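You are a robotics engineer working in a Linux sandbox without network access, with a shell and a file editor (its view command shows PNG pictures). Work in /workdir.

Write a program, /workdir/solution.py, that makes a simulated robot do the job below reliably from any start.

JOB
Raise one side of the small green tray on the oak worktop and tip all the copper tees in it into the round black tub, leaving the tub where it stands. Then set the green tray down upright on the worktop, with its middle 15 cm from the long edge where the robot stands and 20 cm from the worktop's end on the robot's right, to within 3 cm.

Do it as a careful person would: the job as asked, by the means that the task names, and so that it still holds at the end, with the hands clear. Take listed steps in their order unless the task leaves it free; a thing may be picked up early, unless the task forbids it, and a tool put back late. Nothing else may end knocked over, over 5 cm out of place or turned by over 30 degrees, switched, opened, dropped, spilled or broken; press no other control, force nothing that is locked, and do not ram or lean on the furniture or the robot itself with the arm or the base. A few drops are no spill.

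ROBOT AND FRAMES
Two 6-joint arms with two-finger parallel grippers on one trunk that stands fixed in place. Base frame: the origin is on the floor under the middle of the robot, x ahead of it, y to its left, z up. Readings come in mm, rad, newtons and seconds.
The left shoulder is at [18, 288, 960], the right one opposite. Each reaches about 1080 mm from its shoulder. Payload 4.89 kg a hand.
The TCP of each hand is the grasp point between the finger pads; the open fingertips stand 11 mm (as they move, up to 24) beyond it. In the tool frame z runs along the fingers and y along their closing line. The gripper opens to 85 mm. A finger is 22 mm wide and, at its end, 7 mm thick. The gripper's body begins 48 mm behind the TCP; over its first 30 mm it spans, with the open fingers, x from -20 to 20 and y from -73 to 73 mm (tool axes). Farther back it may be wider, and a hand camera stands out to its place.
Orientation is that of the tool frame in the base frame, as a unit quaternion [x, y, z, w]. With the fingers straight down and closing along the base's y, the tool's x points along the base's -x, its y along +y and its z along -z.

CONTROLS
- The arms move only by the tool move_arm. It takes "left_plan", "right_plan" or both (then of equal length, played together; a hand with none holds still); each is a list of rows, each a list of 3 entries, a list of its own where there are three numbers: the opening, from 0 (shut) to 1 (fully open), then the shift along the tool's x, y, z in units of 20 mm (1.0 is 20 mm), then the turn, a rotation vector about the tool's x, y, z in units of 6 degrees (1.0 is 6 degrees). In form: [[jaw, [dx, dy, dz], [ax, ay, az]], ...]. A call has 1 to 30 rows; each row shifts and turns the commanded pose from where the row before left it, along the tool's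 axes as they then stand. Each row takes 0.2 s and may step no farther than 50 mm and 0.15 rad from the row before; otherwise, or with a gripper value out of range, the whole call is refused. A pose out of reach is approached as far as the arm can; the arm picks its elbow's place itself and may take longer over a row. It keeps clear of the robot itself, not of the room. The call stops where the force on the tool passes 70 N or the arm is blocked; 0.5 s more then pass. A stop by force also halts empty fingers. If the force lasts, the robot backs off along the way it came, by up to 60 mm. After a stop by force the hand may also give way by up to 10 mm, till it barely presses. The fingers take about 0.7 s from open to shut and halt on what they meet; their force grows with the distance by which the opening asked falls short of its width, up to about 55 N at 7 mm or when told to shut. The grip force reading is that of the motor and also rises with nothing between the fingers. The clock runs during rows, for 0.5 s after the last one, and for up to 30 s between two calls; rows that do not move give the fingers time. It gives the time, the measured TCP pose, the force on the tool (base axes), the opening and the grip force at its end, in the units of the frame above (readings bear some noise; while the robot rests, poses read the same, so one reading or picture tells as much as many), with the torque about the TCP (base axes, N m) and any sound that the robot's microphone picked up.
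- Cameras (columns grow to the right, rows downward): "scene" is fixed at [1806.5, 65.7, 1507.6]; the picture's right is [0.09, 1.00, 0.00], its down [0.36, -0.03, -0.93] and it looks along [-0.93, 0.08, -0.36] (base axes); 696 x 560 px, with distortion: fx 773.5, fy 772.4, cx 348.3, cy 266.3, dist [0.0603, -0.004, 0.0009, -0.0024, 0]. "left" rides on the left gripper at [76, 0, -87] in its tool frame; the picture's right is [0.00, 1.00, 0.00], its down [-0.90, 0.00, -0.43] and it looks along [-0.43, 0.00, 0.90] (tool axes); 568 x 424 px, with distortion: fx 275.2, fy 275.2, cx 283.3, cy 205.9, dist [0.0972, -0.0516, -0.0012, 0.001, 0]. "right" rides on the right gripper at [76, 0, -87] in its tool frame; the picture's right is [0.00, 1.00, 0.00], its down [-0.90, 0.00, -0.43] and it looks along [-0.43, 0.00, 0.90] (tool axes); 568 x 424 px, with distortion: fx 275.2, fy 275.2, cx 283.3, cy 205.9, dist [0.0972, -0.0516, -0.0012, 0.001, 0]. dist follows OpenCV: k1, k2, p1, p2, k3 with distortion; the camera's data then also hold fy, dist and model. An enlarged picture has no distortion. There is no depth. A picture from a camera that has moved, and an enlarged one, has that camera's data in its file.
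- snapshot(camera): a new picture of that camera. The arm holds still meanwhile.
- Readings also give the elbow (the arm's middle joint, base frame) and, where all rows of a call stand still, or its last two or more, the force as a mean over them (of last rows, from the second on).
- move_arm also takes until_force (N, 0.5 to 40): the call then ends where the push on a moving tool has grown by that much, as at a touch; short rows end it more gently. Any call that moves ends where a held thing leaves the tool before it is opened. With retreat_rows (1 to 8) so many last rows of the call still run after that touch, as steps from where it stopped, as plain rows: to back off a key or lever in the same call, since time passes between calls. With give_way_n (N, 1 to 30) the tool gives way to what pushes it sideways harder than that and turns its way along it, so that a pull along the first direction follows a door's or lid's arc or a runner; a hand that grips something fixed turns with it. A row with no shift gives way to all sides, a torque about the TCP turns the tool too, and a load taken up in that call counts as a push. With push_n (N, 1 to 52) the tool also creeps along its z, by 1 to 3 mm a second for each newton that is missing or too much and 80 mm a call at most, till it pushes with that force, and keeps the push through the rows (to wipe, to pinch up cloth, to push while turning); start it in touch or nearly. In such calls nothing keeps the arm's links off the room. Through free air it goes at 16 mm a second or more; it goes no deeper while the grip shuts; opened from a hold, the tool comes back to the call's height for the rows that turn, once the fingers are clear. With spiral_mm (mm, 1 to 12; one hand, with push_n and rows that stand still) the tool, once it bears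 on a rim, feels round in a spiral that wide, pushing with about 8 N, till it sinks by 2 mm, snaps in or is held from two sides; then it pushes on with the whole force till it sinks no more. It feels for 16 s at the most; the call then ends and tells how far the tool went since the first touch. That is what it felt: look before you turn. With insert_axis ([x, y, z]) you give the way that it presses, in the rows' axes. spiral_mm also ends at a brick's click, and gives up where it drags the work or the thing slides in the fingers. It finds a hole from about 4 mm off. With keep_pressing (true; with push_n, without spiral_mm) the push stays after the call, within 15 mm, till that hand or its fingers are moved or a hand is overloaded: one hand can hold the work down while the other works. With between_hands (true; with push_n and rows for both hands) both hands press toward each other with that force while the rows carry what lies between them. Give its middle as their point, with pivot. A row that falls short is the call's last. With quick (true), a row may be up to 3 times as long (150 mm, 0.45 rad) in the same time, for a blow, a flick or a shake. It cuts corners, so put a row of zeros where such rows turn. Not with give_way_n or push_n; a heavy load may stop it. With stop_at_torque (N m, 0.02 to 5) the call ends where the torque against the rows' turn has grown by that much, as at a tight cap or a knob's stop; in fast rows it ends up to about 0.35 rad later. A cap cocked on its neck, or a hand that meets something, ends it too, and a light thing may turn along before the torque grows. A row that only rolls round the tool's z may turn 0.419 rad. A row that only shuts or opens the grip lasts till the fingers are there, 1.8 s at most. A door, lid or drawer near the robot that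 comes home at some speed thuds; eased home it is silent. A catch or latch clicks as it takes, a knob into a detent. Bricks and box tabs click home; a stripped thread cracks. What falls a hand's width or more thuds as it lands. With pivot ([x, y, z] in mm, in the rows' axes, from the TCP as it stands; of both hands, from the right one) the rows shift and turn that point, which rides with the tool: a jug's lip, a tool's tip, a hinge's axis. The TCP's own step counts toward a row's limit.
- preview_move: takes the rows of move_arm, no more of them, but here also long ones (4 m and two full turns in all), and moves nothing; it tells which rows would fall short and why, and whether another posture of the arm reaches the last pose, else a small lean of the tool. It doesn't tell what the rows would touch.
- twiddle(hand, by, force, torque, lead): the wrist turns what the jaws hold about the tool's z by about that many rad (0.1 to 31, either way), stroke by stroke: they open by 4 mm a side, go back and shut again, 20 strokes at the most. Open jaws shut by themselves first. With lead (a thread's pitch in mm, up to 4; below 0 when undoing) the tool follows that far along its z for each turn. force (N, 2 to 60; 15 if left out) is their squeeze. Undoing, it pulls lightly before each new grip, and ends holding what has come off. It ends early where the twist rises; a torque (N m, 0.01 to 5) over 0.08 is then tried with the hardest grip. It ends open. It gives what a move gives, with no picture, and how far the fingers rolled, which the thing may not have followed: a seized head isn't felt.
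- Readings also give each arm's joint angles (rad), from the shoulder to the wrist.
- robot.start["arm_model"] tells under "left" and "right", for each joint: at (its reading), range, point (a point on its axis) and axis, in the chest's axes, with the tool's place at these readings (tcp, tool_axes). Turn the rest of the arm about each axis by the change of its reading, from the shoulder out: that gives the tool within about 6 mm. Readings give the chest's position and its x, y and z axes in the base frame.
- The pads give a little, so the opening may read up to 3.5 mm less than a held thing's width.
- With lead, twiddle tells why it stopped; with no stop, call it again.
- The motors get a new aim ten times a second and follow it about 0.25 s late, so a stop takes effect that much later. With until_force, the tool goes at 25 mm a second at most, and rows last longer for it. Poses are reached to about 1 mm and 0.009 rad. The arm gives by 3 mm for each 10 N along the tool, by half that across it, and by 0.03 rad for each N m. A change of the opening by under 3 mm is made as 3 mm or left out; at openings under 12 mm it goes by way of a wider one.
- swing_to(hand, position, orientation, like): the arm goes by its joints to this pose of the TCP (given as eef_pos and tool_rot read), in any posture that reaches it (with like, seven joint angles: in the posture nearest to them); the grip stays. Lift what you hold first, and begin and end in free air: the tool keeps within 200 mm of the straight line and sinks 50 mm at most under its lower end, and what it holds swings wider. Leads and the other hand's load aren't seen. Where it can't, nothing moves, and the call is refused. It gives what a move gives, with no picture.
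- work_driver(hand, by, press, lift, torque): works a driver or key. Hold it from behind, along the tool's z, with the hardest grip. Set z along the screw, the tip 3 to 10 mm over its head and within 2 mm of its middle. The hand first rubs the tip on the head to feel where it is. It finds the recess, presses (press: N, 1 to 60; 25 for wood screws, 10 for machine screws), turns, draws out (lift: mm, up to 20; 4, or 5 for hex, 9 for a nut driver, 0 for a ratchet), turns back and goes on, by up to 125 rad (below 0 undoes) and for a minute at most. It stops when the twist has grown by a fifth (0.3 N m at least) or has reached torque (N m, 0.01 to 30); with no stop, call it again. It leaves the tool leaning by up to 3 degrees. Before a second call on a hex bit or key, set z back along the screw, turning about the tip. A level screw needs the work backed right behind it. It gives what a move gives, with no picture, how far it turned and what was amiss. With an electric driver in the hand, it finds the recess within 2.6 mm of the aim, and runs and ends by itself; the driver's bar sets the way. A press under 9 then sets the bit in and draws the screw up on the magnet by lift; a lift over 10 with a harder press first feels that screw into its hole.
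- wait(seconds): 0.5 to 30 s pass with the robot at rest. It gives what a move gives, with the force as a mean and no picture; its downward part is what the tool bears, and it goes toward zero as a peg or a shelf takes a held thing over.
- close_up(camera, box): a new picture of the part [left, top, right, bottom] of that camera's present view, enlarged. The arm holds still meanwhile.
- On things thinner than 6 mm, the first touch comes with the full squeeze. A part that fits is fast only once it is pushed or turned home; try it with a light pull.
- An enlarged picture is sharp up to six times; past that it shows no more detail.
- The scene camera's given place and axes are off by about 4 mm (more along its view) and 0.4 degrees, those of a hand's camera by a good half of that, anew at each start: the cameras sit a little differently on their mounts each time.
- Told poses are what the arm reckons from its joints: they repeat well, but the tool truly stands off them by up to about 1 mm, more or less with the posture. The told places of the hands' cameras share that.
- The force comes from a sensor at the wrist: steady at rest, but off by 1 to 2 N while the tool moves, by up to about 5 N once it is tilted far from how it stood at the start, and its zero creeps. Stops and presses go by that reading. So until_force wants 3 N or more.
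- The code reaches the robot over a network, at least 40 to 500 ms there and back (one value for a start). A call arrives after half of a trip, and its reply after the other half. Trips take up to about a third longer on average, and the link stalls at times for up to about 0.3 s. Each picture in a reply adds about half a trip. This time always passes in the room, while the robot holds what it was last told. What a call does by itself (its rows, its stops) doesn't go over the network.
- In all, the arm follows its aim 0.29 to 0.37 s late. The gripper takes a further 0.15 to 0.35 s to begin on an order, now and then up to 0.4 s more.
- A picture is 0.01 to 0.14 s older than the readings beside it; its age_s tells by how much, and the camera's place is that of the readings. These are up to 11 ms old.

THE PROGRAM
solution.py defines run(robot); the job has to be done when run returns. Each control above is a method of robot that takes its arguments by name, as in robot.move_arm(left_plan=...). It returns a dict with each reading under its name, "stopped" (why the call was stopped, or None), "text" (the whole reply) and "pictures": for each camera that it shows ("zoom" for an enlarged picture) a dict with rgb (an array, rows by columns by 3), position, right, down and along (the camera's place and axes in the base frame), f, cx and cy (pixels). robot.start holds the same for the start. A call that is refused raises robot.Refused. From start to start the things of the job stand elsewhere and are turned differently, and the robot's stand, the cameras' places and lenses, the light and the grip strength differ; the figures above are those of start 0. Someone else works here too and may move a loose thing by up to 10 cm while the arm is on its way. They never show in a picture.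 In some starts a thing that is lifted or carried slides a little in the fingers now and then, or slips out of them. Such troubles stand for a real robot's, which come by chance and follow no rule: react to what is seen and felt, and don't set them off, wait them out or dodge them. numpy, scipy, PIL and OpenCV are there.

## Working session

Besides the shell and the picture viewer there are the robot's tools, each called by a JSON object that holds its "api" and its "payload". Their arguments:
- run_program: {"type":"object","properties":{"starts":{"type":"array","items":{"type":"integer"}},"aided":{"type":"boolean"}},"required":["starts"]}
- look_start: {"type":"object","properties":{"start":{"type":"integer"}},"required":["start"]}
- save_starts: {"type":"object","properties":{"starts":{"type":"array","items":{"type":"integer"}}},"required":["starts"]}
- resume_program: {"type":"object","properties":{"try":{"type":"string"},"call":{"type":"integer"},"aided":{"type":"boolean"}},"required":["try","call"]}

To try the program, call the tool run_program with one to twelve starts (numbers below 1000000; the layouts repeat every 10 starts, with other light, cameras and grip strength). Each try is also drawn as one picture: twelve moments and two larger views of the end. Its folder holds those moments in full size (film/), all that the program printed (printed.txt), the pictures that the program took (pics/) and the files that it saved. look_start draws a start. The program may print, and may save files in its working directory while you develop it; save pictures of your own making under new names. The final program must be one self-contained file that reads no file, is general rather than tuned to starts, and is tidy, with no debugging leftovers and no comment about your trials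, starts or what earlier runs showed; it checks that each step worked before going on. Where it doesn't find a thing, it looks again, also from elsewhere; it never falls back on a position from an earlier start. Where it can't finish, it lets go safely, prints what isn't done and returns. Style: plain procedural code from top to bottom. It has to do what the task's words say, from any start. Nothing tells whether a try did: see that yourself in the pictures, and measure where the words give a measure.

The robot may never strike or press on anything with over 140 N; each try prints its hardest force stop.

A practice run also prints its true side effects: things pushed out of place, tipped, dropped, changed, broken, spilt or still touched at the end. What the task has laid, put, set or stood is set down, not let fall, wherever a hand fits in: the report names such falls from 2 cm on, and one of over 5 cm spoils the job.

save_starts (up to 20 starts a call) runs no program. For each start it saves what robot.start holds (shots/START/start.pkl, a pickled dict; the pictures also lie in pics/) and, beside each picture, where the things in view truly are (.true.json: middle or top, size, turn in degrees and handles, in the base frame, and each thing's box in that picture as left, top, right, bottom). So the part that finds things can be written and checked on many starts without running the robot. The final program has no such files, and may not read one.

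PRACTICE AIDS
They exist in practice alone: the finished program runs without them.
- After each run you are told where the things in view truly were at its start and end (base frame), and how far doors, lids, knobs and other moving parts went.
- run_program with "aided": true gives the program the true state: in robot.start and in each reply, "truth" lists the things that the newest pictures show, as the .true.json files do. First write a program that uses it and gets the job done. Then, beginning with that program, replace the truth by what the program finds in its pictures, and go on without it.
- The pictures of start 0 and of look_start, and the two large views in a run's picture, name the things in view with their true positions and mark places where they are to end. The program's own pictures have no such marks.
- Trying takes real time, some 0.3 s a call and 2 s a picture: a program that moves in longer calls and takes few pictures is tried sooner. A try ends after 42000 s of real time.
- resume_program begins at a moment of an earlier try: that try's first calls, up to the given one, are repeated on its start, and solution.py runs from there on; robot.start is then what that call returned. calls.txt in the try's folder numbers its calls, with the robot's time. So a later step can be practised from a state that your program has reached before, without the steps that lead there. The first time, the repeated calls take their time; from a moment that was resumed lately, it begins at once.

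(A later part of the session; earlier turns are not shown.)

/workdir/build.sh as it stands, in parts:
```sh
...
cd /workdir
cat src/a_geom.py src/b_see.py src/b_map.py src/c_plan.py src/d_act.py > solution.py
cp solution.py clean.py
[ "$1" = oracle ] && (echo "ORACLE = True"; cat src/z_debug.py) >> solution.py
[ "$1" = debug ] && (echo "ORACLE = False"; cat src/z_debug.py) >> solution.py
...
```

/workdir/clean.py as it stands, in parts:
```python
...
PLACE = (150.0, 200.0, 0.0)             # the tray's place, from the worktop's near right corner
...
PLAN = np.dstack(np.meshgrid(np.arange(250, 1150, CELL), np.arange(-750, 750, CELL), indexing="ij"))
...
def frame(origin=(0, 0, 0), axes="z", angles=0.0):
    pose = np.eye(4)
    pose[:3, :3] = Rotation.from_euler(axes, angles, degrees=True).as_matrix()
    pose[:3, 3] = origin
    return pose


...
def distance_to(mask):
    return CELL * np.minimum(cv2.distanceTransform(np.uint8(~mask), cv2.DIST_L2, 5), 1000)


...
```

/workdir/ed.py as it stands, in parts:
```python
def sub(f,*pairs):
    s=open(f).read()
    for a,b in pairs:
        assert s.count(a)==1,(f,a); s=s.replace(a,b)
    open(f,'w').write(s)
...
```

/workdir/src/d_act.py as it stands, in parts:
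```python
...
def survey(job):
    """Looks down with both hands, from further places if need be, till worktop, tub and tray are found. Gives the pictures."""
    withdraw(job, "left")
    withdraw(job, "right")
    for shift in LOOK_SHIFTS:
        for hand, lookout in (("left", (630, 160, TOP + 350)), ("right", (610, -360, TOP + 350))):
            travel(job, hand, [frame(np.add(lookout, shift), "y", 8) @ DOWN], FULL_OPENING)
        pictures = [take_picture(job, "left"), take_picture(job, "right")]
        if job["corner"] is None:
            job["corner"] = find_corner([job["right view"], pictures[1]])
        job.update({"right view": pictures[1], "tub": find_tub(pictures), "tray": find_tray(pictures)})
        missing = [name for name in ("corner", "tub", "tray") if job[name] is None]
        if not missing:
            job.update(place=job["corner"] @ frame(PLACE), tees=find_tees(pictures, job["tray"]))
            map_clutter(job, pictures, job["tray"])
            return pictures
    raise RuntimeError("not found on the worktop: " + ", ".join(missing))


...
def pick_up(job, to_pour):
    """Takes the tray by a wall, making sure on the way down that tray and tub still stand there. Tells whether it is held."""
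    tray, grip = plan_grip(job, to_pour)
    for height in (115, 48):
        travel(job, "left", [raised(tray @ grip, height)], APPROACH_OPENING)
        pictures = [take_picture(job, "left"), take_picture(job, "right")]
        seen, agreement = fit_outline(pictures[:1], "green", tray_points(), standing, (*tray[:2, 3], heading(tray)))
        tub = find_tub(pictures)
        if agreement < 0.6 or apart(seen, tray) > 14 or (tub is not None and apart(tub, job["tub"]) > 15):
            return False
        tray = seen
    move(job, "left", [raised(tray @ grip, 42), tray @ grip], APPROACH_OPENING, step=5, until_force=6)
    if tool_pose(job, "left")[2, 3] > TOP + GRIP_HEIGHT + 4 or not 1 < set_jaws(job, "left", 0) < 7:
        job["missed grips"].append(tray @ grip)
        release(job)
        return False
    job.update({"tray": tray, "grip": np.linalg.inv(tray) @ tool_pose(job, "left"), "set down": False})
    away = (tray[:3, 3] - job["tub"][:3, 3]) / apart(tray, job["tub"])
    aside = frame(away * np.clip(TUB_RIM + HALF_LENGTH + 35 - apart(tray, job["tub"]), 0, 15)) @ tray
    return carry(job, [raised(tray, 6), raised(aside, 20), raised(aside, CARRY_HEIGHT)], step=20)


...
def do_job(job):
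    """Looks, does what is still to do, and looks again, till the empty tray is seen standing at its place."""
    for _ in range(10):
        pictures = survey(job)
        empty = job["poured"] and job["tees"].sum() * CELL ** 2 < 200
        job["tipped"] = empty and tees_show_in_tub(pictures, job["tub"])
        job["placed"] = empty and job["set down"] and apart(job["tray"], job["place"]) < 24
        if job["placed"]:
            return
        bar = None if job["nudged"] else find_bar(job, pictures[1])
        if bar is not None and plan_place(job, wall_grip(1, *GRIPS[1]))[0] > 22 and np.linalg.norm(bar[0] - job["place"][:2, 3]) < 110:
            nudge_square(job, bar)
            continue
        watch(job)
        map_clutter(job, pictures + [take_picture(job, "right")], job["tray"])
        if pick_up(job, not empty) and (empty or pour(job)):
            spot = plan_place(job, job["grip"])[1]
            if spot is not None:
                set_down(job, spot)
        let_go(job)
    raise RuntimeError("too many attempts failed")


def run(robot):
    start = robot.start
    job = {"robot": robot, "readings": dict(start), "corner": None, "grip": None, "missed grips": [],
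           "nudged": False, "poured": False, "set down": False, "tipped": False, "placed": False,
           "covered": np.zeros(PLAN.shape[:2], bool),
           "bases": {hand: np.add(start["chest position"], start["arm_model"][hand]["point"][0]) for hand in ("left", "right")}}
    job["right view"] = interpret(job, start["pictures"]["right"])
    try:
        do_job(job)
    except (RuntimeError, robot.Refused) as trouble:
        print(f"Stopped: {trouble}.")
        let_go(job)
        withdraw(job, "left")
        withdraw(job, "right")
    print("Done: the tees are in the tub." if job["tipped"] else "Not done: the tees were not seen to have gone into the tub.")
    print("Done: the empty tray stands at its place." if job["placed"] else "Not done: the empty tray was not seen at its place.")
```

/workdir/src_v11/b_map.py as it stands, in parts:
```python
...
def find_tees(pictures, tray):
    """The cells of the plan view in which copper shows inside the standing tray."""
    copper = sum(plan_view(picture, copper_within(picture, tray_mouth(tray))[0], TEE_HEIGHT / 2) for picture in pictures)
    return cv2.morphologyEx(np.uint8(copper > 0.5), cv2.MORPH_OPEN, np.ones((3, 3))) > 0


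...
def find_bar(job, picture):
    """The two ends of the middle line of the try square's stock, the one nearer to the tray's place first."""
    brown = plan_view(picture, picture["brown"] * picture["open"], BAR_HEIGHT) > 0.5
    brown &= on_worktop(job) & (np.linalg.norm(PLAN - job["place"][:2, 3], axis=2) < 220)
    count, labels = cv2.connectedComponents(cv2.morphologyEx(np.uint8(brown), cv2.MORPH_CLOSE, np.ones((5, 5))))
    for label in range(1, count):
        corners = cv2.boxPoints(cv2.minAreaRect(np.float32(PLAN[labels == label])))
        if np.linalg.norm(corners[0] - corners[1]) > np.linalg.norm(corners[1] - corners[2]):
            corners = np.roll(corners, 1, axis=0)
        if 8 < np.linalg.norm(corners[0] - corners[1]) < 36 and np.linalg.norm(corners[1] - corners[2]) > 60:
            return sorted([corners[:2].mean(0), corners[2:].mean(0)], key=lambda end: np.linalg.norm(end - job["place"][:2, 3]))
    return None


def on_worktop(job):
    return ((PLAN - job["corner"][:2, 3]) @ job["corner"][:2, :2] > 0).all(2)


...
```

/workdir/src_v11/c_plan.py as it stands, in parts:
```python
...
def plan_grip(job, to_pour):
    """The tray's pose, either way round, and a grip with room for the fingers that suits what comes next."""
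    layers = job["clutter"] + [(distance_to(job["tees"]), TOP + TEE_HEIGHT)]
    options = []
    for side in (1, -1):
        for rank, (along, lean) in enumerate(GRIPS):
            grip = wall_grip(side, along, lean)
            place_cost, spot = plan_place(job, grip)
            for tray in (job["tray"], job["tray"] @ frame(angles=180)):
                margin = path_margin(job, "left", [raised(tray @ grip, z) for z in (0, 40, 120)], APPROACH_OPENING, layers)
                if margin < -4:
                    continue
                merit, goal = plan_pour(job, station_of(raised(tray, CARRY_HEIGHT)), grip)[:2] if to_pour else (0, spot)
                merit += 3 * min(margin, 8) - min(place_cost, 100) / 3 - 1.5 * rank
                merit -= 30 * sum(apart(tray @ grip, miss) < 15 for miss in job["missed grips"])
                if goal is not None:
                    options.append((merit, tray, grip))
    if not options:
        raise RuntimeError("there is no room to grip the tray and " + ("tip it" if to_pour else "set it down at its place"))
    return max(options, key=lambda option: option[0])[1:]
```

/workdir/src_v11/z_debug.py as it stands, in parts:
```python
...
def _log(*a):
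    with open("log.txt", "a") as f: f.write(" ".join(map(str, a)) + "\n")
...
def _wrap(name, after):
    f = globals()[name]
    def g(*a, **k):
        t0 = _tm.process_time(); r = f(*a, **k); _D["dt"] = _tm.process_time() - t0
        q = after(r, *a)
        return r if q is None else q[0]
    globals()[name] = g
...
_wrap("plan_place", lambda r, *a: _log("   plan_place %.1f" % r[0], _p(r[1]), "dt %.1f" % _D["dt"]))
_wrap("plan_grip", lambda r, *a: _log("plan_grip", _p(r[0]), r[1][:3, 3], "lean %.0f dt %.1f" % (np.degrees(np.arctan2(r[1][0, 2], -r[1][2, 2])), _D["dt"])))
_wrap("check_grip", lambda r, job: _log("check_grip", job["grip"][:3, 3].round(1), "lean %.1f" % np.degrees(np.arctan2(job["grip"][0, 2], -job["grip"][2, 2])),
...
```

{"api": "run_program", "payload": {"starts": [100,101,102,103,104,105,106,107]}}

```text
start 100: the program ran to its end; ended at 123 s after 79 calls; force stops 0; side effects: none; picture: runs/013_start100/film.png
truly, at the start (base frame, mm): tees tray middle [709.0, 250.0, 860.0], turned 90.0 degrees; mixing tub middle [696.0, -29.0, 878.0], turned 79.0 degrees; copper tee middle [668.0, 214.0, 852.0], turned 86.0 degrees; copper tee middle [706.0, 217.0, 852.0], turned 90.0 degrees; copper tee middle [670.0, 268.0, 852.0], turned 91.0 degrees; copper tee middle [709.0, 271.0, 852.0], turned 90.0 degrees; oak worktop top [830.0, 150.0, 840.0], turned 90.0 degrees
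truly, at the end (base frame, mm): tees tray middle [681.0, -250.0, 860.0], turned -90.0 degrees; mixing tub middle [689.0, -22.0, 878.0], turned 78.0 degrees; copper tee middle [723.0, 22.0, 861.0], turned 22.0 degrees; copper tee middle [686.0, 45.0, 860.0], turned -175.0 degrees; copper tee middle [670.0, -9.0, 853.0], turned 55.0 degrees; copper tee middle [650.0, 22.0, 868.0], turned 84.0 degrees; oak worktop top [830.0, 150.0, 840.0], turned 90.0 degrees; try square middle [730.0, -340.0, 846.0], turned 90.0 degrees; hand extractor switch middle [914.0, 260.0, 914.0], turned to -0.0 degrees (shut 0.0, open 40.0)
truly, parts that move: hand extractor switch turns from 0 (shut) to 40 (open) degrees: -0 at the start, -0 to -0 on the way, -0 at the end; seam puller knob turns from 0 (shut) to 360 (open) degrees: 0 at the start, 0 to 0 on the way, 0 at the end; sealant gun trigger turns from 0 (shut) to 22 (open) degrees: -0 at the start, -0 to -0 on the way, -0 at the end
fault: drop at lift
dropped at [707. 247. 890.] holding False
Done: the tees are in the tub.
Done: the empty tray stands at its place.

start 101: the program ran to its end; ended at 143 s after 94 calls; force stops 0; side effects: tee tray was dropped, not set down; picture: runs/013_start101/film.png
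truly, at the start (base frame, mm): tees tray middle [576.0, 300.0, 860.0], turned 90.0 degrees; mixing tub middle [600.0, 65.0, 878.0], turned 89.0 degrees; copper tee middle [535.0, 264.0, 852.0], turned 86.0 degrees; copper tee middle [573.0, 267.0, 852.0], turned 90.0 degrees; copper tee middle [537.0, 318.0, 852.0], turned 91.0 degrees; copper tee middle [576.0, 321.0, 852.0], turned 90.0 degrees; oak worktop top [780.0, 200.0, 840.0], turned 90.0 degrees
truly, at the end (base frame, mm): tees tray middle [630.0, -203.0, 860.0], turned -100.0 degrees; mixing tub middle [597.0, 67.0, 878.0], turned 89.0 degrees; copper tee middle [553.0, 103.0, 861.0], turned -113.0 degrees; copper tee middle [590.0, 128.0, 860.0], turned -177.0 degrees; copper tee middle [537.0, 71.0, 861.0], turned 64.0 degrees; copper tee middle [555.0, 29.0, 853.0], turned 32.0 degrees; oak worktop top [780.0, 200.0, 840.0], turned 90.0 degrees; try square middle [628.0, -306.0, 846.0], turned 90.0 degrees; hand extractor switch middle [864.0, 310.0, 914.0], turned to -0.0 degrees (shut 0.0, open 40.0); fresh sealant cartridge middle [736.0, -4.0, 864.0], turned 90.0 degrees; loaded sealant cartridge middle [856.0, 46.0, 868.0], turned 90.0 degrees
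truly, parts that move: hand extractor switch turns from 0 (shut) to 40 (open) degrees: -0 at the start, -0 to -0 on the way, -0 at the end; sealant gun trigger turns from 0 (shut) to 22 (open) degrees: -0 at the start, -0 to -0 on the way, -0 at the end
fault: drop over place
dropped at [ 631. -195.  941.] holding False
Done: the tees are in the tub.
Done: the empty tray stands at its place.

start 102: the program ran to its end; ended at 22 s after 16 calls; force stops 0; side effects: none; picture: runs/013_start102/film.png
truly, at the start (base frame, mm): tees tray middle [620.0, 221.0, 860.0], turned 90.0 degrees; mixing tub middle [572.0, -16.0, 878.0], turned -128.0 degrees; copper tee middle [579.0, 185.0, 852.0], turned 86.0 degrees; copper tee middle [617.0, 189.0, 852.0], turned 90.0 degrees; copper tee middle [581.0, 239.0, 852.0], turned 91.0 degrees; copper tee middle [620.0, 242.0, 852.0], turned 90.0 degrees; oak worktop top [780.0, 150.0, 840.0], turned 90.0 degrees
truly, at the end (base frame, mm): tees tray middle [620.0, 221.0, 860.0], turned 90.0 degrees; mixing tub middle [572.0, -16.0, 878.0], turned -128.0 degrees; copper tee middle [579.0, 185.0, 852.0], turned 86.0 degrees; copper tee middle [617.0, 189.0, 852.0], turned 90.0 degrees; copper tee middle [581.0, 239.0, 852.0], turned 91.0 degrees; copper tee middle [620.0, 242.0, 852.0], turned 90.0 degrees; oak worktop top [780.0, 150.0, 840.0], turned 90.0 degrees; try square middle [641.0, -369.0, 846.0], turned 90.0 degrees; hand extractor switch middle [864.0, 260.0, 914.0], turned to -0.0 degrees (shut 0.0, open 40.0); fresh sealant cartridge middle [780.0, -83.0, 864.0], turned 90.0 degrees; hand extractor middle [928.0, 371.0, 871.0], turned 90.0 degrees
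truly, parts that move: hand extractor switch turns from 0 (shut) to 40 (open) degrees: -0 at the start, -0 to -0 on the way, -0 at the end; seam puller knob turns from 0 (shut) to 360 (open) degrees: 0 at the start, 0 to 0 on the way, 0 at the end
fault: tray moved
Stopped: there is no room to grip the tray and tip it.
Not done: the tees were not seen to have gone into the tub.
Not done: the empty tray was not seen at its place.

start 103: the program ran to its end; ended at 118 s after 68 calls; force stops 0; side effects: tee tray was dropped, not set down; picture: runs/013_start103/film.png
truly, at the start (base frame, mm): tees tray middle [670.0, 150.0, 860.0], turned 90.0 degrees; mixing tub middle [648.0, -71.0, 878.0], turned -70.0 degrees; copper tee middle [629.0, 114.0, 852.0], turned 86.0 degrees; copper tee middle [667.0, 117.0, 852.0], turned 90.0 degrees; copper tee middle [631.0, 168.0, 852.0], turned 91.0 degrees; copper tee middle [670.0, 171.0, 852.0], turned 90.0 degrees; oak worktop top [830.0, 100.0, 840.0], turned 90.0 degrees
truly, at the end (base frame, mm): tees tray middle [680.0, -302.0, 860.0], turned -90.0 degrees; mixing tub middle [639.0, -72.0, 878.0], turned -72.0 degrees; copper tee middle [603.0, -88.0, 860.0], turned -180.0 degrees; copper tee middle [590.0, -54.0, 853.0], turned 1.0 degrees; copper tee middle [636.0, -117.0, 853.0], turned -163.0 degrees; copper tee middle [639.0, -36.0, 853.0], turned -174.0 degrees; oak worktop top [830.0, 100.0, 840.0], turned 90.0 degrees; try square middle [691.0, -440.0, 846.0], turned 90.0 degrees; hand extractor switch middle [914.0, 210.0, 914.0], turned to -0.0 degrees (shut 0.0, open 40.0); fresh sealant cartridge middle [830.0, -154.0, 864.0], turned 90.0 degrees
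truly, parts that move: hand extractor switch turns from 0 (shut) to 40 (open) degrees: -0 at the start, -0 to -0 on the way, -0 at the end; sealant gun trigger turns from 0 (shut) to 22 (open) degrees: -0 at the start, -0 to -0 on the way, -0 at the end
fault: drop late
dropped at [ 693. -261.  949.] holding False
Done: the tees are in the tub.
Done: the empty tray stands at its place.

start 104: the program ran to its end; ended at 136 s after 74 calls; force stops 0; side effects: none; picture: runs/013_start104/film.png
truly, at the start (base frame, mm): tees tray middle [584.0, 250.0, 860.0], turned 90.0 degrees; mixing tub middle [583.0, -23.0, 878.0], turned 7.0 degrees; copper tee middle [543.0, 214.0, 852.0], turned 86.0 degrees; copper tee middle [581.0, 217.0, 852.0], turned 90.0 degrees; copper tee middle [545.0, 268.0, 852.0], turned 91.0 degrees; copper tee middle [584.0, 271.0, 852.0], turned 90.0 degrees; oak worktop top [780.0, 150.0, 840.0], turned 90.0 degrees
truly, at the end (base frame, mm): tees tray middle [632.0, -258.0, 860.0], turned -91.0 degrees; mixing tub middle [574.0, -23.0, 878.0], turned 5.0 degrees; copper tee middle [539.0, -33.0, 861.0], turned -65.0 degrees; copper tee middle [532.0, 5.0, 861.0], turned -171.0 degrees; copper tee middle [583.0, -35.0, 868.0], turned 89.0 degrees; copper tee middle [577.0, 4.0, 861.0], turned -177.0 degrees; oak worktop top [780.0, 150.0, 840.0], turned 90.0 degrees; try square middle [640.0, -352.0, 846.0], turned 90.0 degrees; hand extractor switch middle [864.0, 260.0, 914.0], turned to -0.0 degrees (shut 0.0, open 40.0); fresh sealant cartridge middle [744.0, -54.0, 864.0], turned 90.0 degrees; hand extractor middle [928.0, 371.0, 871.0], turned 90.0 degrees; loaded sealant cartridge middle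 [864.0, -4.0, 868.0], turned 90.0 degrees
truly, parts that move: hand extractor switch turns from 0 (shut) to 40 (open) degrees: -0 at the start, -0 to -0 on the way, -0 at the end; sealant gun trigger turns from 0 (shut) to 22 (open) degrees: -0 at the start, -0 to -0 on the way, -0 at the end; seam puller knob turns from 0 (shut) to 360 (open) degrees: 0 at the start, 0 to 0 on the way, 0 at the end
fault: drop at top
dropped at [584. 250. 940.] holding False
Done: the tees are in the tub.
Done: the empty tray stands at its place.

start 105: the program ran to its end; ended at 87 s after 53 calls; force stops 0; side effects: none; picture: runs/013_start105/film.png
truly, at the start (base frame, mm): tees tray middle [670.0, 240.0, 860.0], turned 90.0 degrees; mixing tub middle [616.0, -14.0, 878.0], turned 76.0 degrees; copper tee middle [629.0, 204.0, 852.0], turned 86.0 degrees; copper tee middle [667.0, 207.0, 852.0], turned 90.0 degrees; copper tee middle [631.0, 258.0, 852.0], turned 91.0 degrees; copper tee middle [670.0, 261.0, 852.0], turned 90.0 degrees; oak worktop top [830.0, 100.0, 840.0], turned 90.0 degrees
truly, at the end (base frame, mm): tees tray middle [680.0, -304.0, 860.0], turned -90.0 degrees; mixing tub middle [610.0, -14.0, 878.0], turned 78.0 degrees; copper tee middle [573.0, -53.0, 853.0], turned -51.0 degrees; copper tee middle [570.0, 17.0, 853.0], turned -87.0 degrees; copper tee middle [660.0, -50.0, 853.0], turned 98.0 degrees; copper tee middle [587.0, -14.0, 853.0], turned 18.0 degrees; oak worktop top [830.0, 100.0, 840.0], turned 90.0 degrees; try square middle [691.0, -350.0, 846.0], turned 90.0 degrees; hand extractor switch middle [914.0, 210.0, 914.0], turned to -0.0 degrees (shut 0.0, open 40.0)
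truly, parts that move: hand extractor switch turns from 0 (shut) to 40 (open) degrees: -0 at the start, -0 to -0 on the way, -0 at the end; seam puller knob turns from 0 (shut) to 360 (open) degrees: 0 at the start, 0 to 0 on the way, 0 at the end; sealant gun trigger turns from 0 (shut) to 22 (open) degrees: -0 at the start, -0 to -0 on the way, -0 at the end
fault: tub moved
Done: the tees are in the tub.
Done: the empty tray stands at its place.

start 106: the program ran to its end; ended at 126 s after 80 calls; force stops 0; side effects: none; picture: runs/013_start106/film.png
truly, at the start (base frame, mm): tees tray middle [656.0, 250.0, 860.0], turned 90.0 degrees; mixing tub middle [593.0, 12.0, 878.0], turned -82.0 degrees; copper tee middle [615.0, 214.0, 852.0], turned 86.0 degrees; copper tee middle [653.0, 217.0, 852.0], turned 90.0 degrees; copper tee middle [617.0, 268.0, 852.0], turned 91.0 degrees; copper tee middle [656.0, 271.0, 852.0], turned 90.0 degrees; oak worktop top [780.0, 150.0, 840.0], turned 90.0 degrees; try square middle [677.0, -340.0, 846.0], turned 90.0 degrees
truly, at the end (base frame, mm): tees tray middle [630.0, -252.0, 860.0], turned -95.0 degrees; mixing tub middle [585.0, 13.0, 878.0], turned -84.0 degrees; copper tee middle [522.0, 16.0, 870.0], turned 41.0 degrees; copper tee middle [545.0, 42.0, 853.0], turned -26.0 degrees; copper tee middle [538.0, -9.0, 853.0], turned 164.0 degrees; copper tee middle [583.0, 15.0, 863.0], turned 166.0 degrees; oak worktop top [780.0, 150.0, 840.0], turned 90.0 degrees; try square middle [677.0, -340.0, 846.0], turned 90.0 degrees; hand extractor switch middle [864.0, 260.0, 914.0], turned to -0.0 degrees (shut 0.0, open 40.0); hand extractor middle [928.0, 371.0, 871.0],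 turned 90.0 degrees
truly, parts that move: hand extractor switch turns from 0 (shut) to 40 (open) degrees: -0 at the start, -0 to -0 on the way, -0 at the end; seam puller knob turns from 0 (shut) to 360 (open) degrees: 0 at the start, 0 to 0 on the way, 0 at the end; sealant gun trigger turns from 0 (shut) to 22 (open) degrees: -0 at the start, -0 to -0 on the way, -0 at the end
fault: drop on way
dropped at [661. 203. 951.] holding False
Done: the tees are in the tub.
Done: the empty tray stands at its place.

start 107: the program ran to its end; ended at 94 s after 65 calls; force stops 0; side effects: tee tray was dropped, not set down; picture: runs/013_start107/film.png
truly, at the start (base frame, mm): tees tray middle [620.0, 198.0, 860.0], turned 90.0 degrees; mixing tub middle [598.0, -32.0, 878.0], turned -82.0 degrees; copper tee middle [579.0, 162.0, 852.0], turned 86.0 degrees; copper tee middle [617.0, 165.0, 852.0], turned 90.0 degrees; copper tee middle [581.0, 216.0, 852.0], turned 91.0 degrees; copper tee middle [620.0, 219.0, 852.0], turned 90.0 degrees; oak worktop top [780.0, 150.0, 840.0], turned 90.0 degrees
truly, at the end (base frame, mm): tees tray middle [628.0, -255.0, 860.0], turned 90.0 degrees; mixing tub middle [595.0, -33.0, 878.0], turned -82.0 degrees; copper tee middle [582.0, 2.0, 860.0], turned 113.0 degrees; copper tee middle [587.0, -42.0, 861.0], turned -14.0 degrees; copper tee middle [551.0, -14.0, 853.0], turned -87.0 degrees; copper tee middle [549.0, -59.0, 853.0], turned -40.0 degrees; oak worktop top [780.0, 150.0, 840.0], turned 90.0 degrees; try square middle [641.0, -392.0, 846.0], turned 90.0 degrees; hand extractor switch middle [864.0, 260.0, 914.0], turned to -0.0 degrees (shut 0.0, open 40.0); fresh sealant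 cartridge middle [780.0, -106.0, 864.0], turned 90.0 degrees; hand extractor middle [928.0, 371.0, 871.0], turned 90.0 degrees
truly, parts that move: hand extractor switch turns from 0 (shut) to 40 (open) degrees: -0 at the start, -0 to -0 on the way, -0 at the end; sealant gun trigger turns from 0 (shut) to 22 (open) degrees: -0 at the start, -0 to -0 on the way, -0 at the end
fault: drop over place
dropped at [ 628. -250.  936.] holding False
Done: the tees are in the tub.
Done: the empty tray stands at its place.
```

```bash
cd /workdir && for s in 101 107; do echo ==== $s; grep -vE "plan_p|fit |copper|find_tees" runs/013_start$s/log.txt | tail -42 | cut -c1-175; done; cat runs/013_start107/printed.txt; ls runs/013_start107 | grep -v pkl
```

```text
==== 101
  mv 88.3 left 15 [591.5, 144.9, 984.0] F [0.7, 0.6, -2.6] open 2.4 45.5  
  mv 93.0 left 20 [672.7, 96.0, 1026.1] F [-0.1, 0.4, -1.2] open 2.4 45.2  
check_grip [ -4.5 -63.5  30.4] lean 46.5 centre [ 644.9   38.7 1015.8] tilt 49.4 None
find_tub 22 (595.2 69.0 840.0 h-360.0) None
== pour True
check_grip [ -4.5 -63.5  30.3] lean 46.5 centre [ 644.8   38.8 1015.8] tilt 49.5 None
  mv 98.3 left 16 [647.4, -25.5, 1004.0] F [0.1, 0.0, -1.5] open 2.4 45.1  
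check_grip [ -6.9 -63.5  39.2] lean 43.2 centre [674.7 -82.8 983.4] tilt 21.1 None
  mv 102.7 left 15 [569.4, -179.3, 979.4] F [-0.3, 0.5, -1.2] open 2.4 45.6  
check_grip [ -1.5 -63.5  38.4] lean 38.9 centre [ 631.5 -193.1  961.1] tilt 4.6 None
  mv 104.1 left 1 [569.5, -179.2, 979.2] F [0.0, 0.7, -1.0] open 2.4 45.2  
  mv 105.5 left 1 [569.5, -179.2, 979.3] F [-0.1, 0.2, 0.0] open 14.0 0.1  ['heard: thud']
  mv 106.8 left 1 [569.5, -179.2, 979.2] F [-0.2, 0.3, 0.2] open 0.0 40.9  
== set_down None
  mv 108.2 left 1 [569.5, -179.2, 979.2] F [-0.2, 0.2, 0.0] open 12.8 0.0  
  mv 109.6 left 3 [569.6, -179.2, 999.7] F [-0.3, 0.1, 0.1] open 12.8 0.0  
  mv 112.5 left 11 [630.0, 161.3, 1189.2] F [0.5, -0.2, -0.4] open 85.2 0.1  
  mv 114.1 right 4 [609.7, -360.4, 1190.0] F [0.7, -0.3, 0.0] open 85.2 0.1  
find_tub 30 (596.7 66.7 840.0 h-360.0) None
find_tray 30 (630.5 -199.5 840.0 h-101.8) None
  mv 116.7 right 4 [668.4, -346.8, 1170.8] F [-1.3, -0.6, 1.5] open 85.2 0.0  
plan_grip (630.5 -199.5 840.0 h-101.8) [ -5.   -63.75  31.  ] lean 47 dt 0.7
  mv 120.7 left 11 [569.9, -181.8, 985.7] F [-0.3, -0.3, 0.4] open 20.4 0.0  
find_tub 33 None None
  mv 122.5 left 2 [571.0, -175.8, 919.7] F [-0.5, -0.1, 0.2] open 20.4 0.0  
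find_tub 35 (598.7 71.6 840.0 h-360.0) None
  mv 126.1 left 11 [571.2, -177.0, 870.2] F [-0.1, -0.3, 0.4] open 20.4 0.1  
  mv 127.7 left 1 [571.2, -177.0, 870.3] F [-0.1, -0.3, 0.5] open 2.4 45.2  
  mv 129.6 left 6 [571.1, -177.3, 970.0] F [-0.4, -0.3, -1.4] open 2.4 45.1  
== pick_up True
check_grip [ -1.3 -63.3  30.5] lean 43.5 centre [ 632.6 -192.5  959.6] tilt 3.1 None
  mv 131.9 left 5 [569.2, -185.1, 902.7] F [-0.2, -0.2, -0.6] open 2.4 45.3  
check_grip [  0.2 -63.3  31.5] lean 40.9 centre [ 631.6 -196.1  891.2] tilt 2.6 None
  mv 133.6 left 2 [568.2, -186.7, 880.6] F [-0.4, -0.1, -0.8] open 2.4 45.9  
  mv 135.3 left 13 [568.7, -186.8, 877.8] F [-0.2, -0.8, 1.2] open 2.4 45.5 stopped in row 5 (left hand): the force on the tool changed by as much as was asked; the c 
  mv 136.6 left 1 [567.8, -186.5, 877.8] F [-0.3, -0.4, 0.2] open 12.8 0.1  
== set_down None
  mv 138.4 left 5 [568.2, -186.7, 1000.0] F [-0.3, -0.5, 0.1] open 12.8 0.0  
  mv 141.3 left 11 [631.1, 159.6, 1191.0] F [0.3, -0.6, -0.3] open 84.8 0.0  
  mv 142.9 right 4 [609.4, -360.2, 1190.4] F [0.6, -0.2, 0.0] open 85.2 0.0  
find_tub 41 (596.5 66.3 840.0 h-360.0) None
find_tray 41 (632.2 -204.6 840.0 h-99.8) None
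==== 107
  mv 45.5 left 20 [629.1, -104.7, 1044.6] F [-0.3, 0.5, 0.5] open 2.4 31.7  
check_grip [-17.1  64.4  44.8] lean 43.8 centre [ 646.   -42.3 1015. ] tilt 45.9 None
find_tub 12 (595.9 -34.2 840.0 h-360.0) None
== pour True
check_grip [-17.   64.4  44.7] lean 43.8 centre [ 646.   -42.3 1015.1] tilt 46.0 None
  mv 51.1 left 21 [681.7, -112.0, 1020.9] F [-0.1, 0.6, -0.8] open 2.4 32.2  
check_grip [-12.9  64.3  48.2] lean 33.4 centre [ 617.3 -118.   990.6] tilt 12.9 None
  mv 54.3 left 11 [692.3, -238.7, 989.1] F [-0.8, 1.6, -1.2] open 2.4 31.5  
check_grip [-15.9  64.4  51.7] lean 38.4 centre [ 628.  -251.7  956. ] tilt 5.0 None
  mv 55.5 left 1 [692.3, -238.5, 989.0] F [-0.8, 1.7, -1.2] open 2.4 32.2  
  mv 56.9 left 1 [692.4, -238.4, 989.1] F [-0.8, 1.4, 0.0] open 14.1 0.1  
  mv 58.2 left 1 [692.4, -238.4, 989.1] F [-0.6, 1.4, 0.1] open 0.0 29.8  
== set_down None
  mv 59.5 left 1 [692.4, -238.4, 989.1] F [-0.7, 1.3, 0.0] open 12.8 0.1  
  mv 60.8 left 3 [692.3, -238.4, 999.6] F [-1.2, 0.0, 0.5] open 12.8 0.0  
  mv 64.1 left 12 [628.4, 159.6, 1190.2] F [-0.1, -0.4, 1.0] open 85.1 0.0  
  mv 65.6 right 4 [609.7, -360.7, 1189.7] F [0.0, 0.5, 0.0] open 85.1 0.0  
find_tub 20 (596.5 -34.1 840.0 h-360.0) None
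find_tray 20 (631.8 -255.5 840.0 h-90.1) None
find_bar [[546.2999877929688, -65.9000015258789], [612.2000122070312, -39.5]] None
  mv 68.0 right 4 [662.7, -401.1, 1170.5] F [0.4, 1.1, 2.1] open 85.1 0.0  
plan_grip (631.8 -255.5 840.0 h-90.1) [-5.   63.75 31.  ] lean 47 dt 0.7
  mv 72.2 left 13 [696.3, -250.6, 986.2] F [-1.3, 0.6, 0.6] open 19.5 0.0  
find_tub 23 (591.1 -31.5 840.0 h-360.0) None
  mv 73.7 left 2 [698.1, -243.0, 919.2] F [-1.0, 0.4, 0.7] open 19.5 0.0  
find_tub 25 (591.0 -32.1 840.0 h-360.0) None
  mv 77.0 left 11 [698.5, -243.2, 870.8] F [-1.3, 0.7, 0.9] open 19.5 0.0  
  mv 78.5 left 1 [698.4, -243.2, 870.8] F [-1.3, 0.1, 1.9] open 2.4 31.9  
  mv 80.4 left 6 [697.9, -242.6, 970.5] F [-1.3, 0.5, -1.8] open 2.4 31.3  
== pick_up True
check_grip [-6.  64.9 32.2] lean 45.0 centre [ 633.1 -249.6  958.4] tilt 1.9 None
  mv 82.4 left 5 [692.5, -246.2, 904.6] F [-0.8, 1.4, 0.1] open 2.4 31.4  
check_grip [-6.1 64.9 34.3] lean 44.9 centre [ 627.6 -252.2  890.2] tilt 0.2 None
  mv 83.8 left 2 [692.3, -245.9, 884.5] F [-1.2, 0.4, -0.9] open 2.4 31.6  
  mv 86.0 left 15 [692.6, -245.8, 873.3] F [-1.3, 1.1, 0.2] open 2.4 31.6 stopped in row 9 (left hand): the force on the tool changed by as much as was asked; the c 
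  mv 87.4 left 1 [692.6, -245.9, 873.3] F [-0.7, 0.7, 0.1] open 12.8 0.1  
== set_down None
  mv 89.1 left 5 [691.6, -245.4, 999.7] F [-1.0, 1.0, -0.3] open 12.8 0.0  
  mv 92.4 left 13 [630.0, 161.1, 1188.4] F [-0.5, 0.6, 0.5] open 85.1 0.1  
  mv 93.9 right 4 [609.4, -360.0, 1189.5] F [0.5, 0.5, -0.3] open 85.1 0.2  
find_tub 31 (596.4 -34.4 840.0 h-360.0) None
find_tray 31 (628.1 -258.2 840.0 h-89.8) None
fault: drop over place
dropped at [ 628. -250.  936.] holding False
Done: the tees are in the tub.
Done: the empty tray stands at its place.
calls.txt
film
film.png
log.txt
pics
printed.txt
solution.py
```

```bash
cd /workdir && for s in 101; do echo ==== $s; grep -vE "plan_p|fit |copper|find_tees" runs/013_start$s/log.txt | head -58 | tail -42 | cut -c1-150; done; for s in 100 103 104 105 106; do echo -n "$s "; grep -E "check_grip|^==" runs/013_start$s/log.txt | sed -E 's/check_grip \[ *([-0-9.]+) +[-0-9.]+ +([-0-9.]+) *\] lean ([-0-9.]+).*/(\1,\2,\3)/' | tr '\n' ' '; echo; done
```

```text
==== 101
  mv 24.4 right 12 [608.3, -360.0, 1189.7] F [0.2, -0.1, 0.1] open 85.2 0.1  
find_tub 6 (600.2 64.6 840.0 h-360.0) None
find_tray 6 (576.1 301.8 840.0 h-90.3) None
  mv 27.1 right 4 [669.8, -347.3, 1169.8] F [-0.9, -0.3, 1.3] open 85.2 0.0  
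plan_grip (576.1 301.8 840.0 h-270.3) [ -5.   -63.75  31.  ] lean 47 dt 2.6
  mv 33.5 left 13 [639.6, 295.5, 985.3] F [1.5, 0.0, -0.9] open 19.6 0.0  
find_tub 9 None None
  mv 35.5 left 2 [636.6, 295.3, 919.5] F [1.8, 0.3, -0.5] open 19.6 0.1  
find_tub 11 None None
  mv 39.1 left 11 [637.7, 295.3, 870.4] F [1.6, 0.5, -0.4] open 19.6 0.0  
  mv 40.7 left 1 [637.6, 295.2, 870.4] F [1.3, 0.1, -0.4] open 2.4 45.6  
  mv 42.5 left 6 [636.9, 295.3, 969.5] F [1.5, 0.3, -1.1] open 0.0 41.1 stopped in row 6 (left hand): the held thing left the tool; the commanded pose
== pick_up False
  mv 44.0 left 1 [636.9, 295.4, 969.5] F [1.7, 0.4, -0.9] open 12.8 0.1  
  mv 45.4 left 3 [637.2, 295.5, 999.7] F [1.7, 0.3, -1.3] open 12.8 0.0  
  mv 48.7 left 13 [629.8, 159.6, 1190.0] F [0.6, 0.1, -0.3] open 85.2 0.0  
  mv 50.3 right 4 [609.9, -360.0, 1190.1] F [0.3, -0.2, 0.6] open 85.2 0.0  
find_tub 13 (600.5 64.7 840.0 h-360.0) None
find_tray 13 (575.7 302.0 840.0 h-90.2) None
  mv 53.0 right 4 [668.8, -347.9, 1170.2] F [-0.9, -0.3, 1.3] open 85.2 0.1  
plan_grip (575.7 302.0 840.0 h-270.2) [ -5.   -63.75  31.  ] lean 47 dt 2.2
  mv 59.0 left 13 [640.0, 297.0, 986.5] F [1.1, 0.5, -0.6] open 19.6 0.1  
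find_tub 16 None None
  mv 61.0 left 2 [636.2, 295.4, 918.2] F [1.7, 0.6, -0.6] open 19.6 0.0  
find_tub 18 None None
  mv 64.7 left 11 [636.4, 295.7, 871.4] F [1.9, 0.6, -0.6] open 19.6 0.0  
  mv 66.2 left 1 [636.4, 295.6, 871.5] F [1.7, 0.4, -0.4] open 2.4 45.5  
  mv 68.2 left 6 [636.1, 296.4, 971.9] F [1.7, 0.6, -3.3] open 2.4 45.2  
== pick_up True
  mv 73.3 left 21 [673.0, 95.1, 1028.7] F [0.4, 0.0, -2.2] open 2.4 45.8  
check_grip [ -4.4 -63.5  29.5] lean 47.0 centre [ 644.8   38.  1019.4] tilt 49.5 None
find_tub 20 (598.5 67.1 840.0 h-360.0) None
  mv 77.8 left 14 [641.9, 116.5, 975.9] F [0.4, 0.6, -2.7] open 2.4 45.0  
  mv 84.5 left 30 [606.3, 135.5, 976.0] F [0.6, 0.8, -2.8] open 2.4 45.2  
  mv 88.3 left 15 [591.5, 144.9, 984.0] F [0.7, 0.6, -2.6] open 2.4 45.5  
  mv 93.0 left 20 [672.7, 96.0, 1026.1] F [-0.1, 0.4, -1.2] open 2.4 45.2  
check_grip [ -4.5 -63.5  30.4] lean 46.5 centre [ 644.9   38.7 1015.8] tilt 49.4 None
find_tub 22 (595.2 69.0 840.0 h-360.0) None
== pour True
check_grip [ -4.5 -63.5  30.3] lean 46.5 centre [ 644.8   38.8 1015.8] tilt 49.5 None
  mv 98.3 left 16 [647.4, -25.5, 1004.0] F [0.1, 0.0, -1.5] open 2.4 45.1  
check_grip [ -6.9 -63.5  39.2] lean 43.2 centre [674.7 -82.8 983.4] tilt 21.1 None
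100 == pick_up False == pick_up False == pick_up True (-14.6,45.4,41.4) (-17.6,42.8,39.7) == pour True (-17.7,42.7,39.8) (-9.3,49.7,29.6) (-18.3,56.9,37.5) (-17.,59.6,35.5) == set_down None 
103 == pick_up True (-3.3,36.5,43.6) (-11.9,40.5,39.0) == pour True (-12.,40.7,38.9) (-7.9,40.2,36.0) == set_down None == pick_up True (6.4,29.4,35.8) (7.7,29.2,34.8) (8.,29.3,33.6) (8.8,30.9,30.1) == set_down None 
104 == nudge_square None == pick_up False == pick_up True (-6.4,31.6,48.2) (-6.2,31.5,47.8) == pour True (-6.1,31.6,47.7) (-5.7,31.5,48.4) (-3.1,35.,45.0) (-1.8,35.2,43.1) == set_down None 
105 == pick_up False == pick_up True (2.7,28.6,40.2) (2.5,28.9,40.4) == pour True (2.6,28.8,40.5) (2.9,30.,39.1) (3.3,29.2,37.5) (3.4,30.6,36.4) == set_down None 
106 == pick_up False == pick_up True == pour False == pick_up True (-3.6,29.8,45.6) (-3.1,30.,45.4) == pour True (-3.1,29.8,45.5) (-4.3,30.,46.2) (-0.9,31.4,42.1) (-0.2,33.1,40.3) == set_down None 
```

```bash
cd /workdir && for s in 100 106; do echo ==== $s; grep -B9 -A1 -E "== pick_up False" runs/013_start$s/log.txt | grep -vE "plan_p|copper|find_tees" | cut -c1-190; grep -E "find_tray" runs/013_start$s/log.txt; done; grep -l "left the tool" runs/*/log.txt
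```

```text
==== 100
  mv 14.6 left 2 [771.8, 241.4, 918.6] F [0.0, 0.9, 1.1] open 20.0 0.0  
   fit green 8 (707.8 247.5 840.0 h-270.3) 0.98
   fit black 8 (695.5 -27.9 840.0 h-360.0) 0.62
find_tub 8 (695.5 -27.9 840.0 h-360.0) None
  mv 18.1 left 11 [772.7, 242.6, 871.3] F [-1.0, 0.2, 1.4] open 19.5 0.1  
  mv 19.6 left 1 [772.7, 242.5, 871.3] F [-0.9, 0.3, 1.6] open 2.4 37.4  
  mv 21.1 left 4 [772.8, 242.7, 921.1] F [-0.9, 0.1, -2.4] open 2.4 37.8  
  mv 22.5 left 1 [772.1, 242.4, 920.9] F [-0.3, -0.1, 0.0] open 14.1 0.1  
  mv 23.8 left 1 [772.1, 242.4, 920.9] F [-0.2, -0.1, 0.5] open 0.0 34.5  
== pick_up False
  mv 25.1 left 1 [772.9, 242.9, 921.0] F [-0.5, 0.1, 0.5] open 12.8 0.2  
--
   fit black 13 (695.2 -27.2 840.0 h-360.0) 0.63
find_tub 13 (695.2 -27.2 840.0 h-360.0) None
  mv 41.6 left 2 [774.2, 241.6, 918.3] F [-0.8, 0.1, 0.9] open 20.0 0.0  
   fit green 15 (709.0 248.0 840.0 h-270.6) 0.99
   fit black 15 (695.0 -27.3 840.0 h-360.0) 0.62
find_tub 15 (695.0 -27.3 840.0 h-360.0) None
  mv 45.0 left 11 [772.2, 242.8, 871.1] F [-1.3, 0.4, 0.4] open 20.0 0.1  
  mv 46.7 left 1 [772.2, 242.7, 871.1] F [-0.9, 0.3, 0.7] open 2.4 37.7  
  mv 48.6 left 6 [771.6, 242.4, 971.4] F [-0.3, 1.1, 0.7] open 0.0 33.7  
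== pick_up False
  mv 49.9 left 1 [771.4, 242.4, 970.2] F [-1.5, 0.7, 0.9] open 12.8 0.1  
find_tray 3 (714.1 251.6 840.0 h-90.1) None
find_tray 10 (715.1 252.1 840.0 h-90.5) None
find_tray 17 (733.9 252.8 840.0 h-93.1) None
find_tray 36 (685.9 -255.0 840.0 h-90.0) None
==== 106
   fit black 6 (590.6 14.8 840.0 h-360.0) 0.61
find_tub 6 (590.6 14.8 840.0 h-360.0) None
  mv 15.2 left 2 [717.9, 244.2, 917.7] F [0.4, 0.1, 0.9] open 19.9 0.0  
   fit green 8 (654.0 249.2 840.0 h-269.8) 0.99
   fit black 8 (590.5 14.8 840.0 h-360.0) 0.60
find_tub 8 (590.5 14.8 840.0 h-360.0) None
  mv 18.6 left 10 [718.2, 244.3, 871.8] F [0.1, -0.2, 0.5] open 19.9 0.1  
  mv 20.2 left 1 [718.0, 244.4, 871.7] F [-0.4, 0.0, 1.0] open 2.4 39.2  
  mv 21.9 left 6 [718.3, 244.4, 956.2] F [0.4, 0.1, 0.0] open 0.0 34.8 stopped in row 6 (left hand): the held thing left the tool; the commanded pose is now the  
== pick_up False
  mv 23.3 left 1 [718.3, 244.5, 956.4] F [0.0, 0.2, -0.1] open 12.8 0.0  
find_tray 3 (656.6 249.4 840.0 h-89.9) None
find_tray 10 (657.4 248.8 840.0 h-89.1) None
find_tray 17 (663.2 204.2 840.0 h-80.5) None
find_tray 36 (631.3 -254.4 840.0 h-95.2) None
runs/013_start101/log.txt
runs/013_start106/log.txt
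```

```bash
cd /workdir && for d in runs/011_*/ runs/013_*/; do echo -n "$d "; grep -B1 -E "== pick_up" $d/log.txt | grep mv | awk '{print $4}' | tr '\n' ' '; echo; done | tr '\n' ';'; python3 - <<'EOF'
from ed import *
sub("src/c_plan.py",('''    if not options:
        raise RuntimeError("there is no room to grip the tray and " + ("tip it" if to_pour else "set it down at its place"))
    return max(options, key=lambda option: option[0])[1:]
''','''    return max(options, key=lambda option: option[0], default=(0, None, None))[1:]
'''),('''and a grip with room for the fingers that suits what comes next."""''','''and a grip with room for the fingers that suits what comes next, if there is one."""'''))
sub("src/d_act.py",('''    tray, grip = plan_grip(job, to_pour)
''','''    tray, grip = plan_grip(job, to_pour)
    if grip is None:
        print("No room was seen to grip the tray and " + ("tip it." if to_pour else "set it down at its place."))
        return False
'''),('''            job.update(place=job["corner"] @ frame(PLACE), tees=find_tees(pictures, job["tray"]))
''','''            job.update(place=job["corner"] @ frame(PLACE), tees=find_tees(pictures, job["tray"]), covered=False)
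'''),('''"placed": False,
           "covered": np.zeros(PLAN.shape[:2], bool),
''','''"placed": False,
'''),("for _ in range(10):\n        pictures = survey","for _ in range(14):\n        pictures = survey"))
sub("src/b_map.py",('''    brown &= on_worktop(job) & (np''','''    brown &= (distance_to(job["covered"]) < 12) & (np'''))
sub("src/z_debug.py",('''_wrap("plan_grip", lambda r, *a: _log(''','''_wrap("plan_grip", lambda r, *a: _log("plan_grip none") if r[1] is None else _log('''))
EOF
./build.sh debug && echo built
```

```text
runs/011_start100/ 7 ;runs/011_start101/ 7 ;runs/011_start102/ 7 ;runs/011_start103/ 6 ;runs/011_start104/ 6 ;runs/011_start105/ 6 ;runs/011_start106/ 7 ;runs/011_start107/ 6 ;runs/011_start108/ 6 ;runs/011_start109/ 6 ;runs/013_start100/ 1 6 6 ;runs/013_start101/ 6 6 6 ;runs/013_start102/ ;runs/013_start103/ 6 6 ;runs/013_start104/ 1 6 ;runs/013_start105/ 6 ;runs/013_start106/ 6 6 6 ;runs/013_start107/ 6 6 ;built
```

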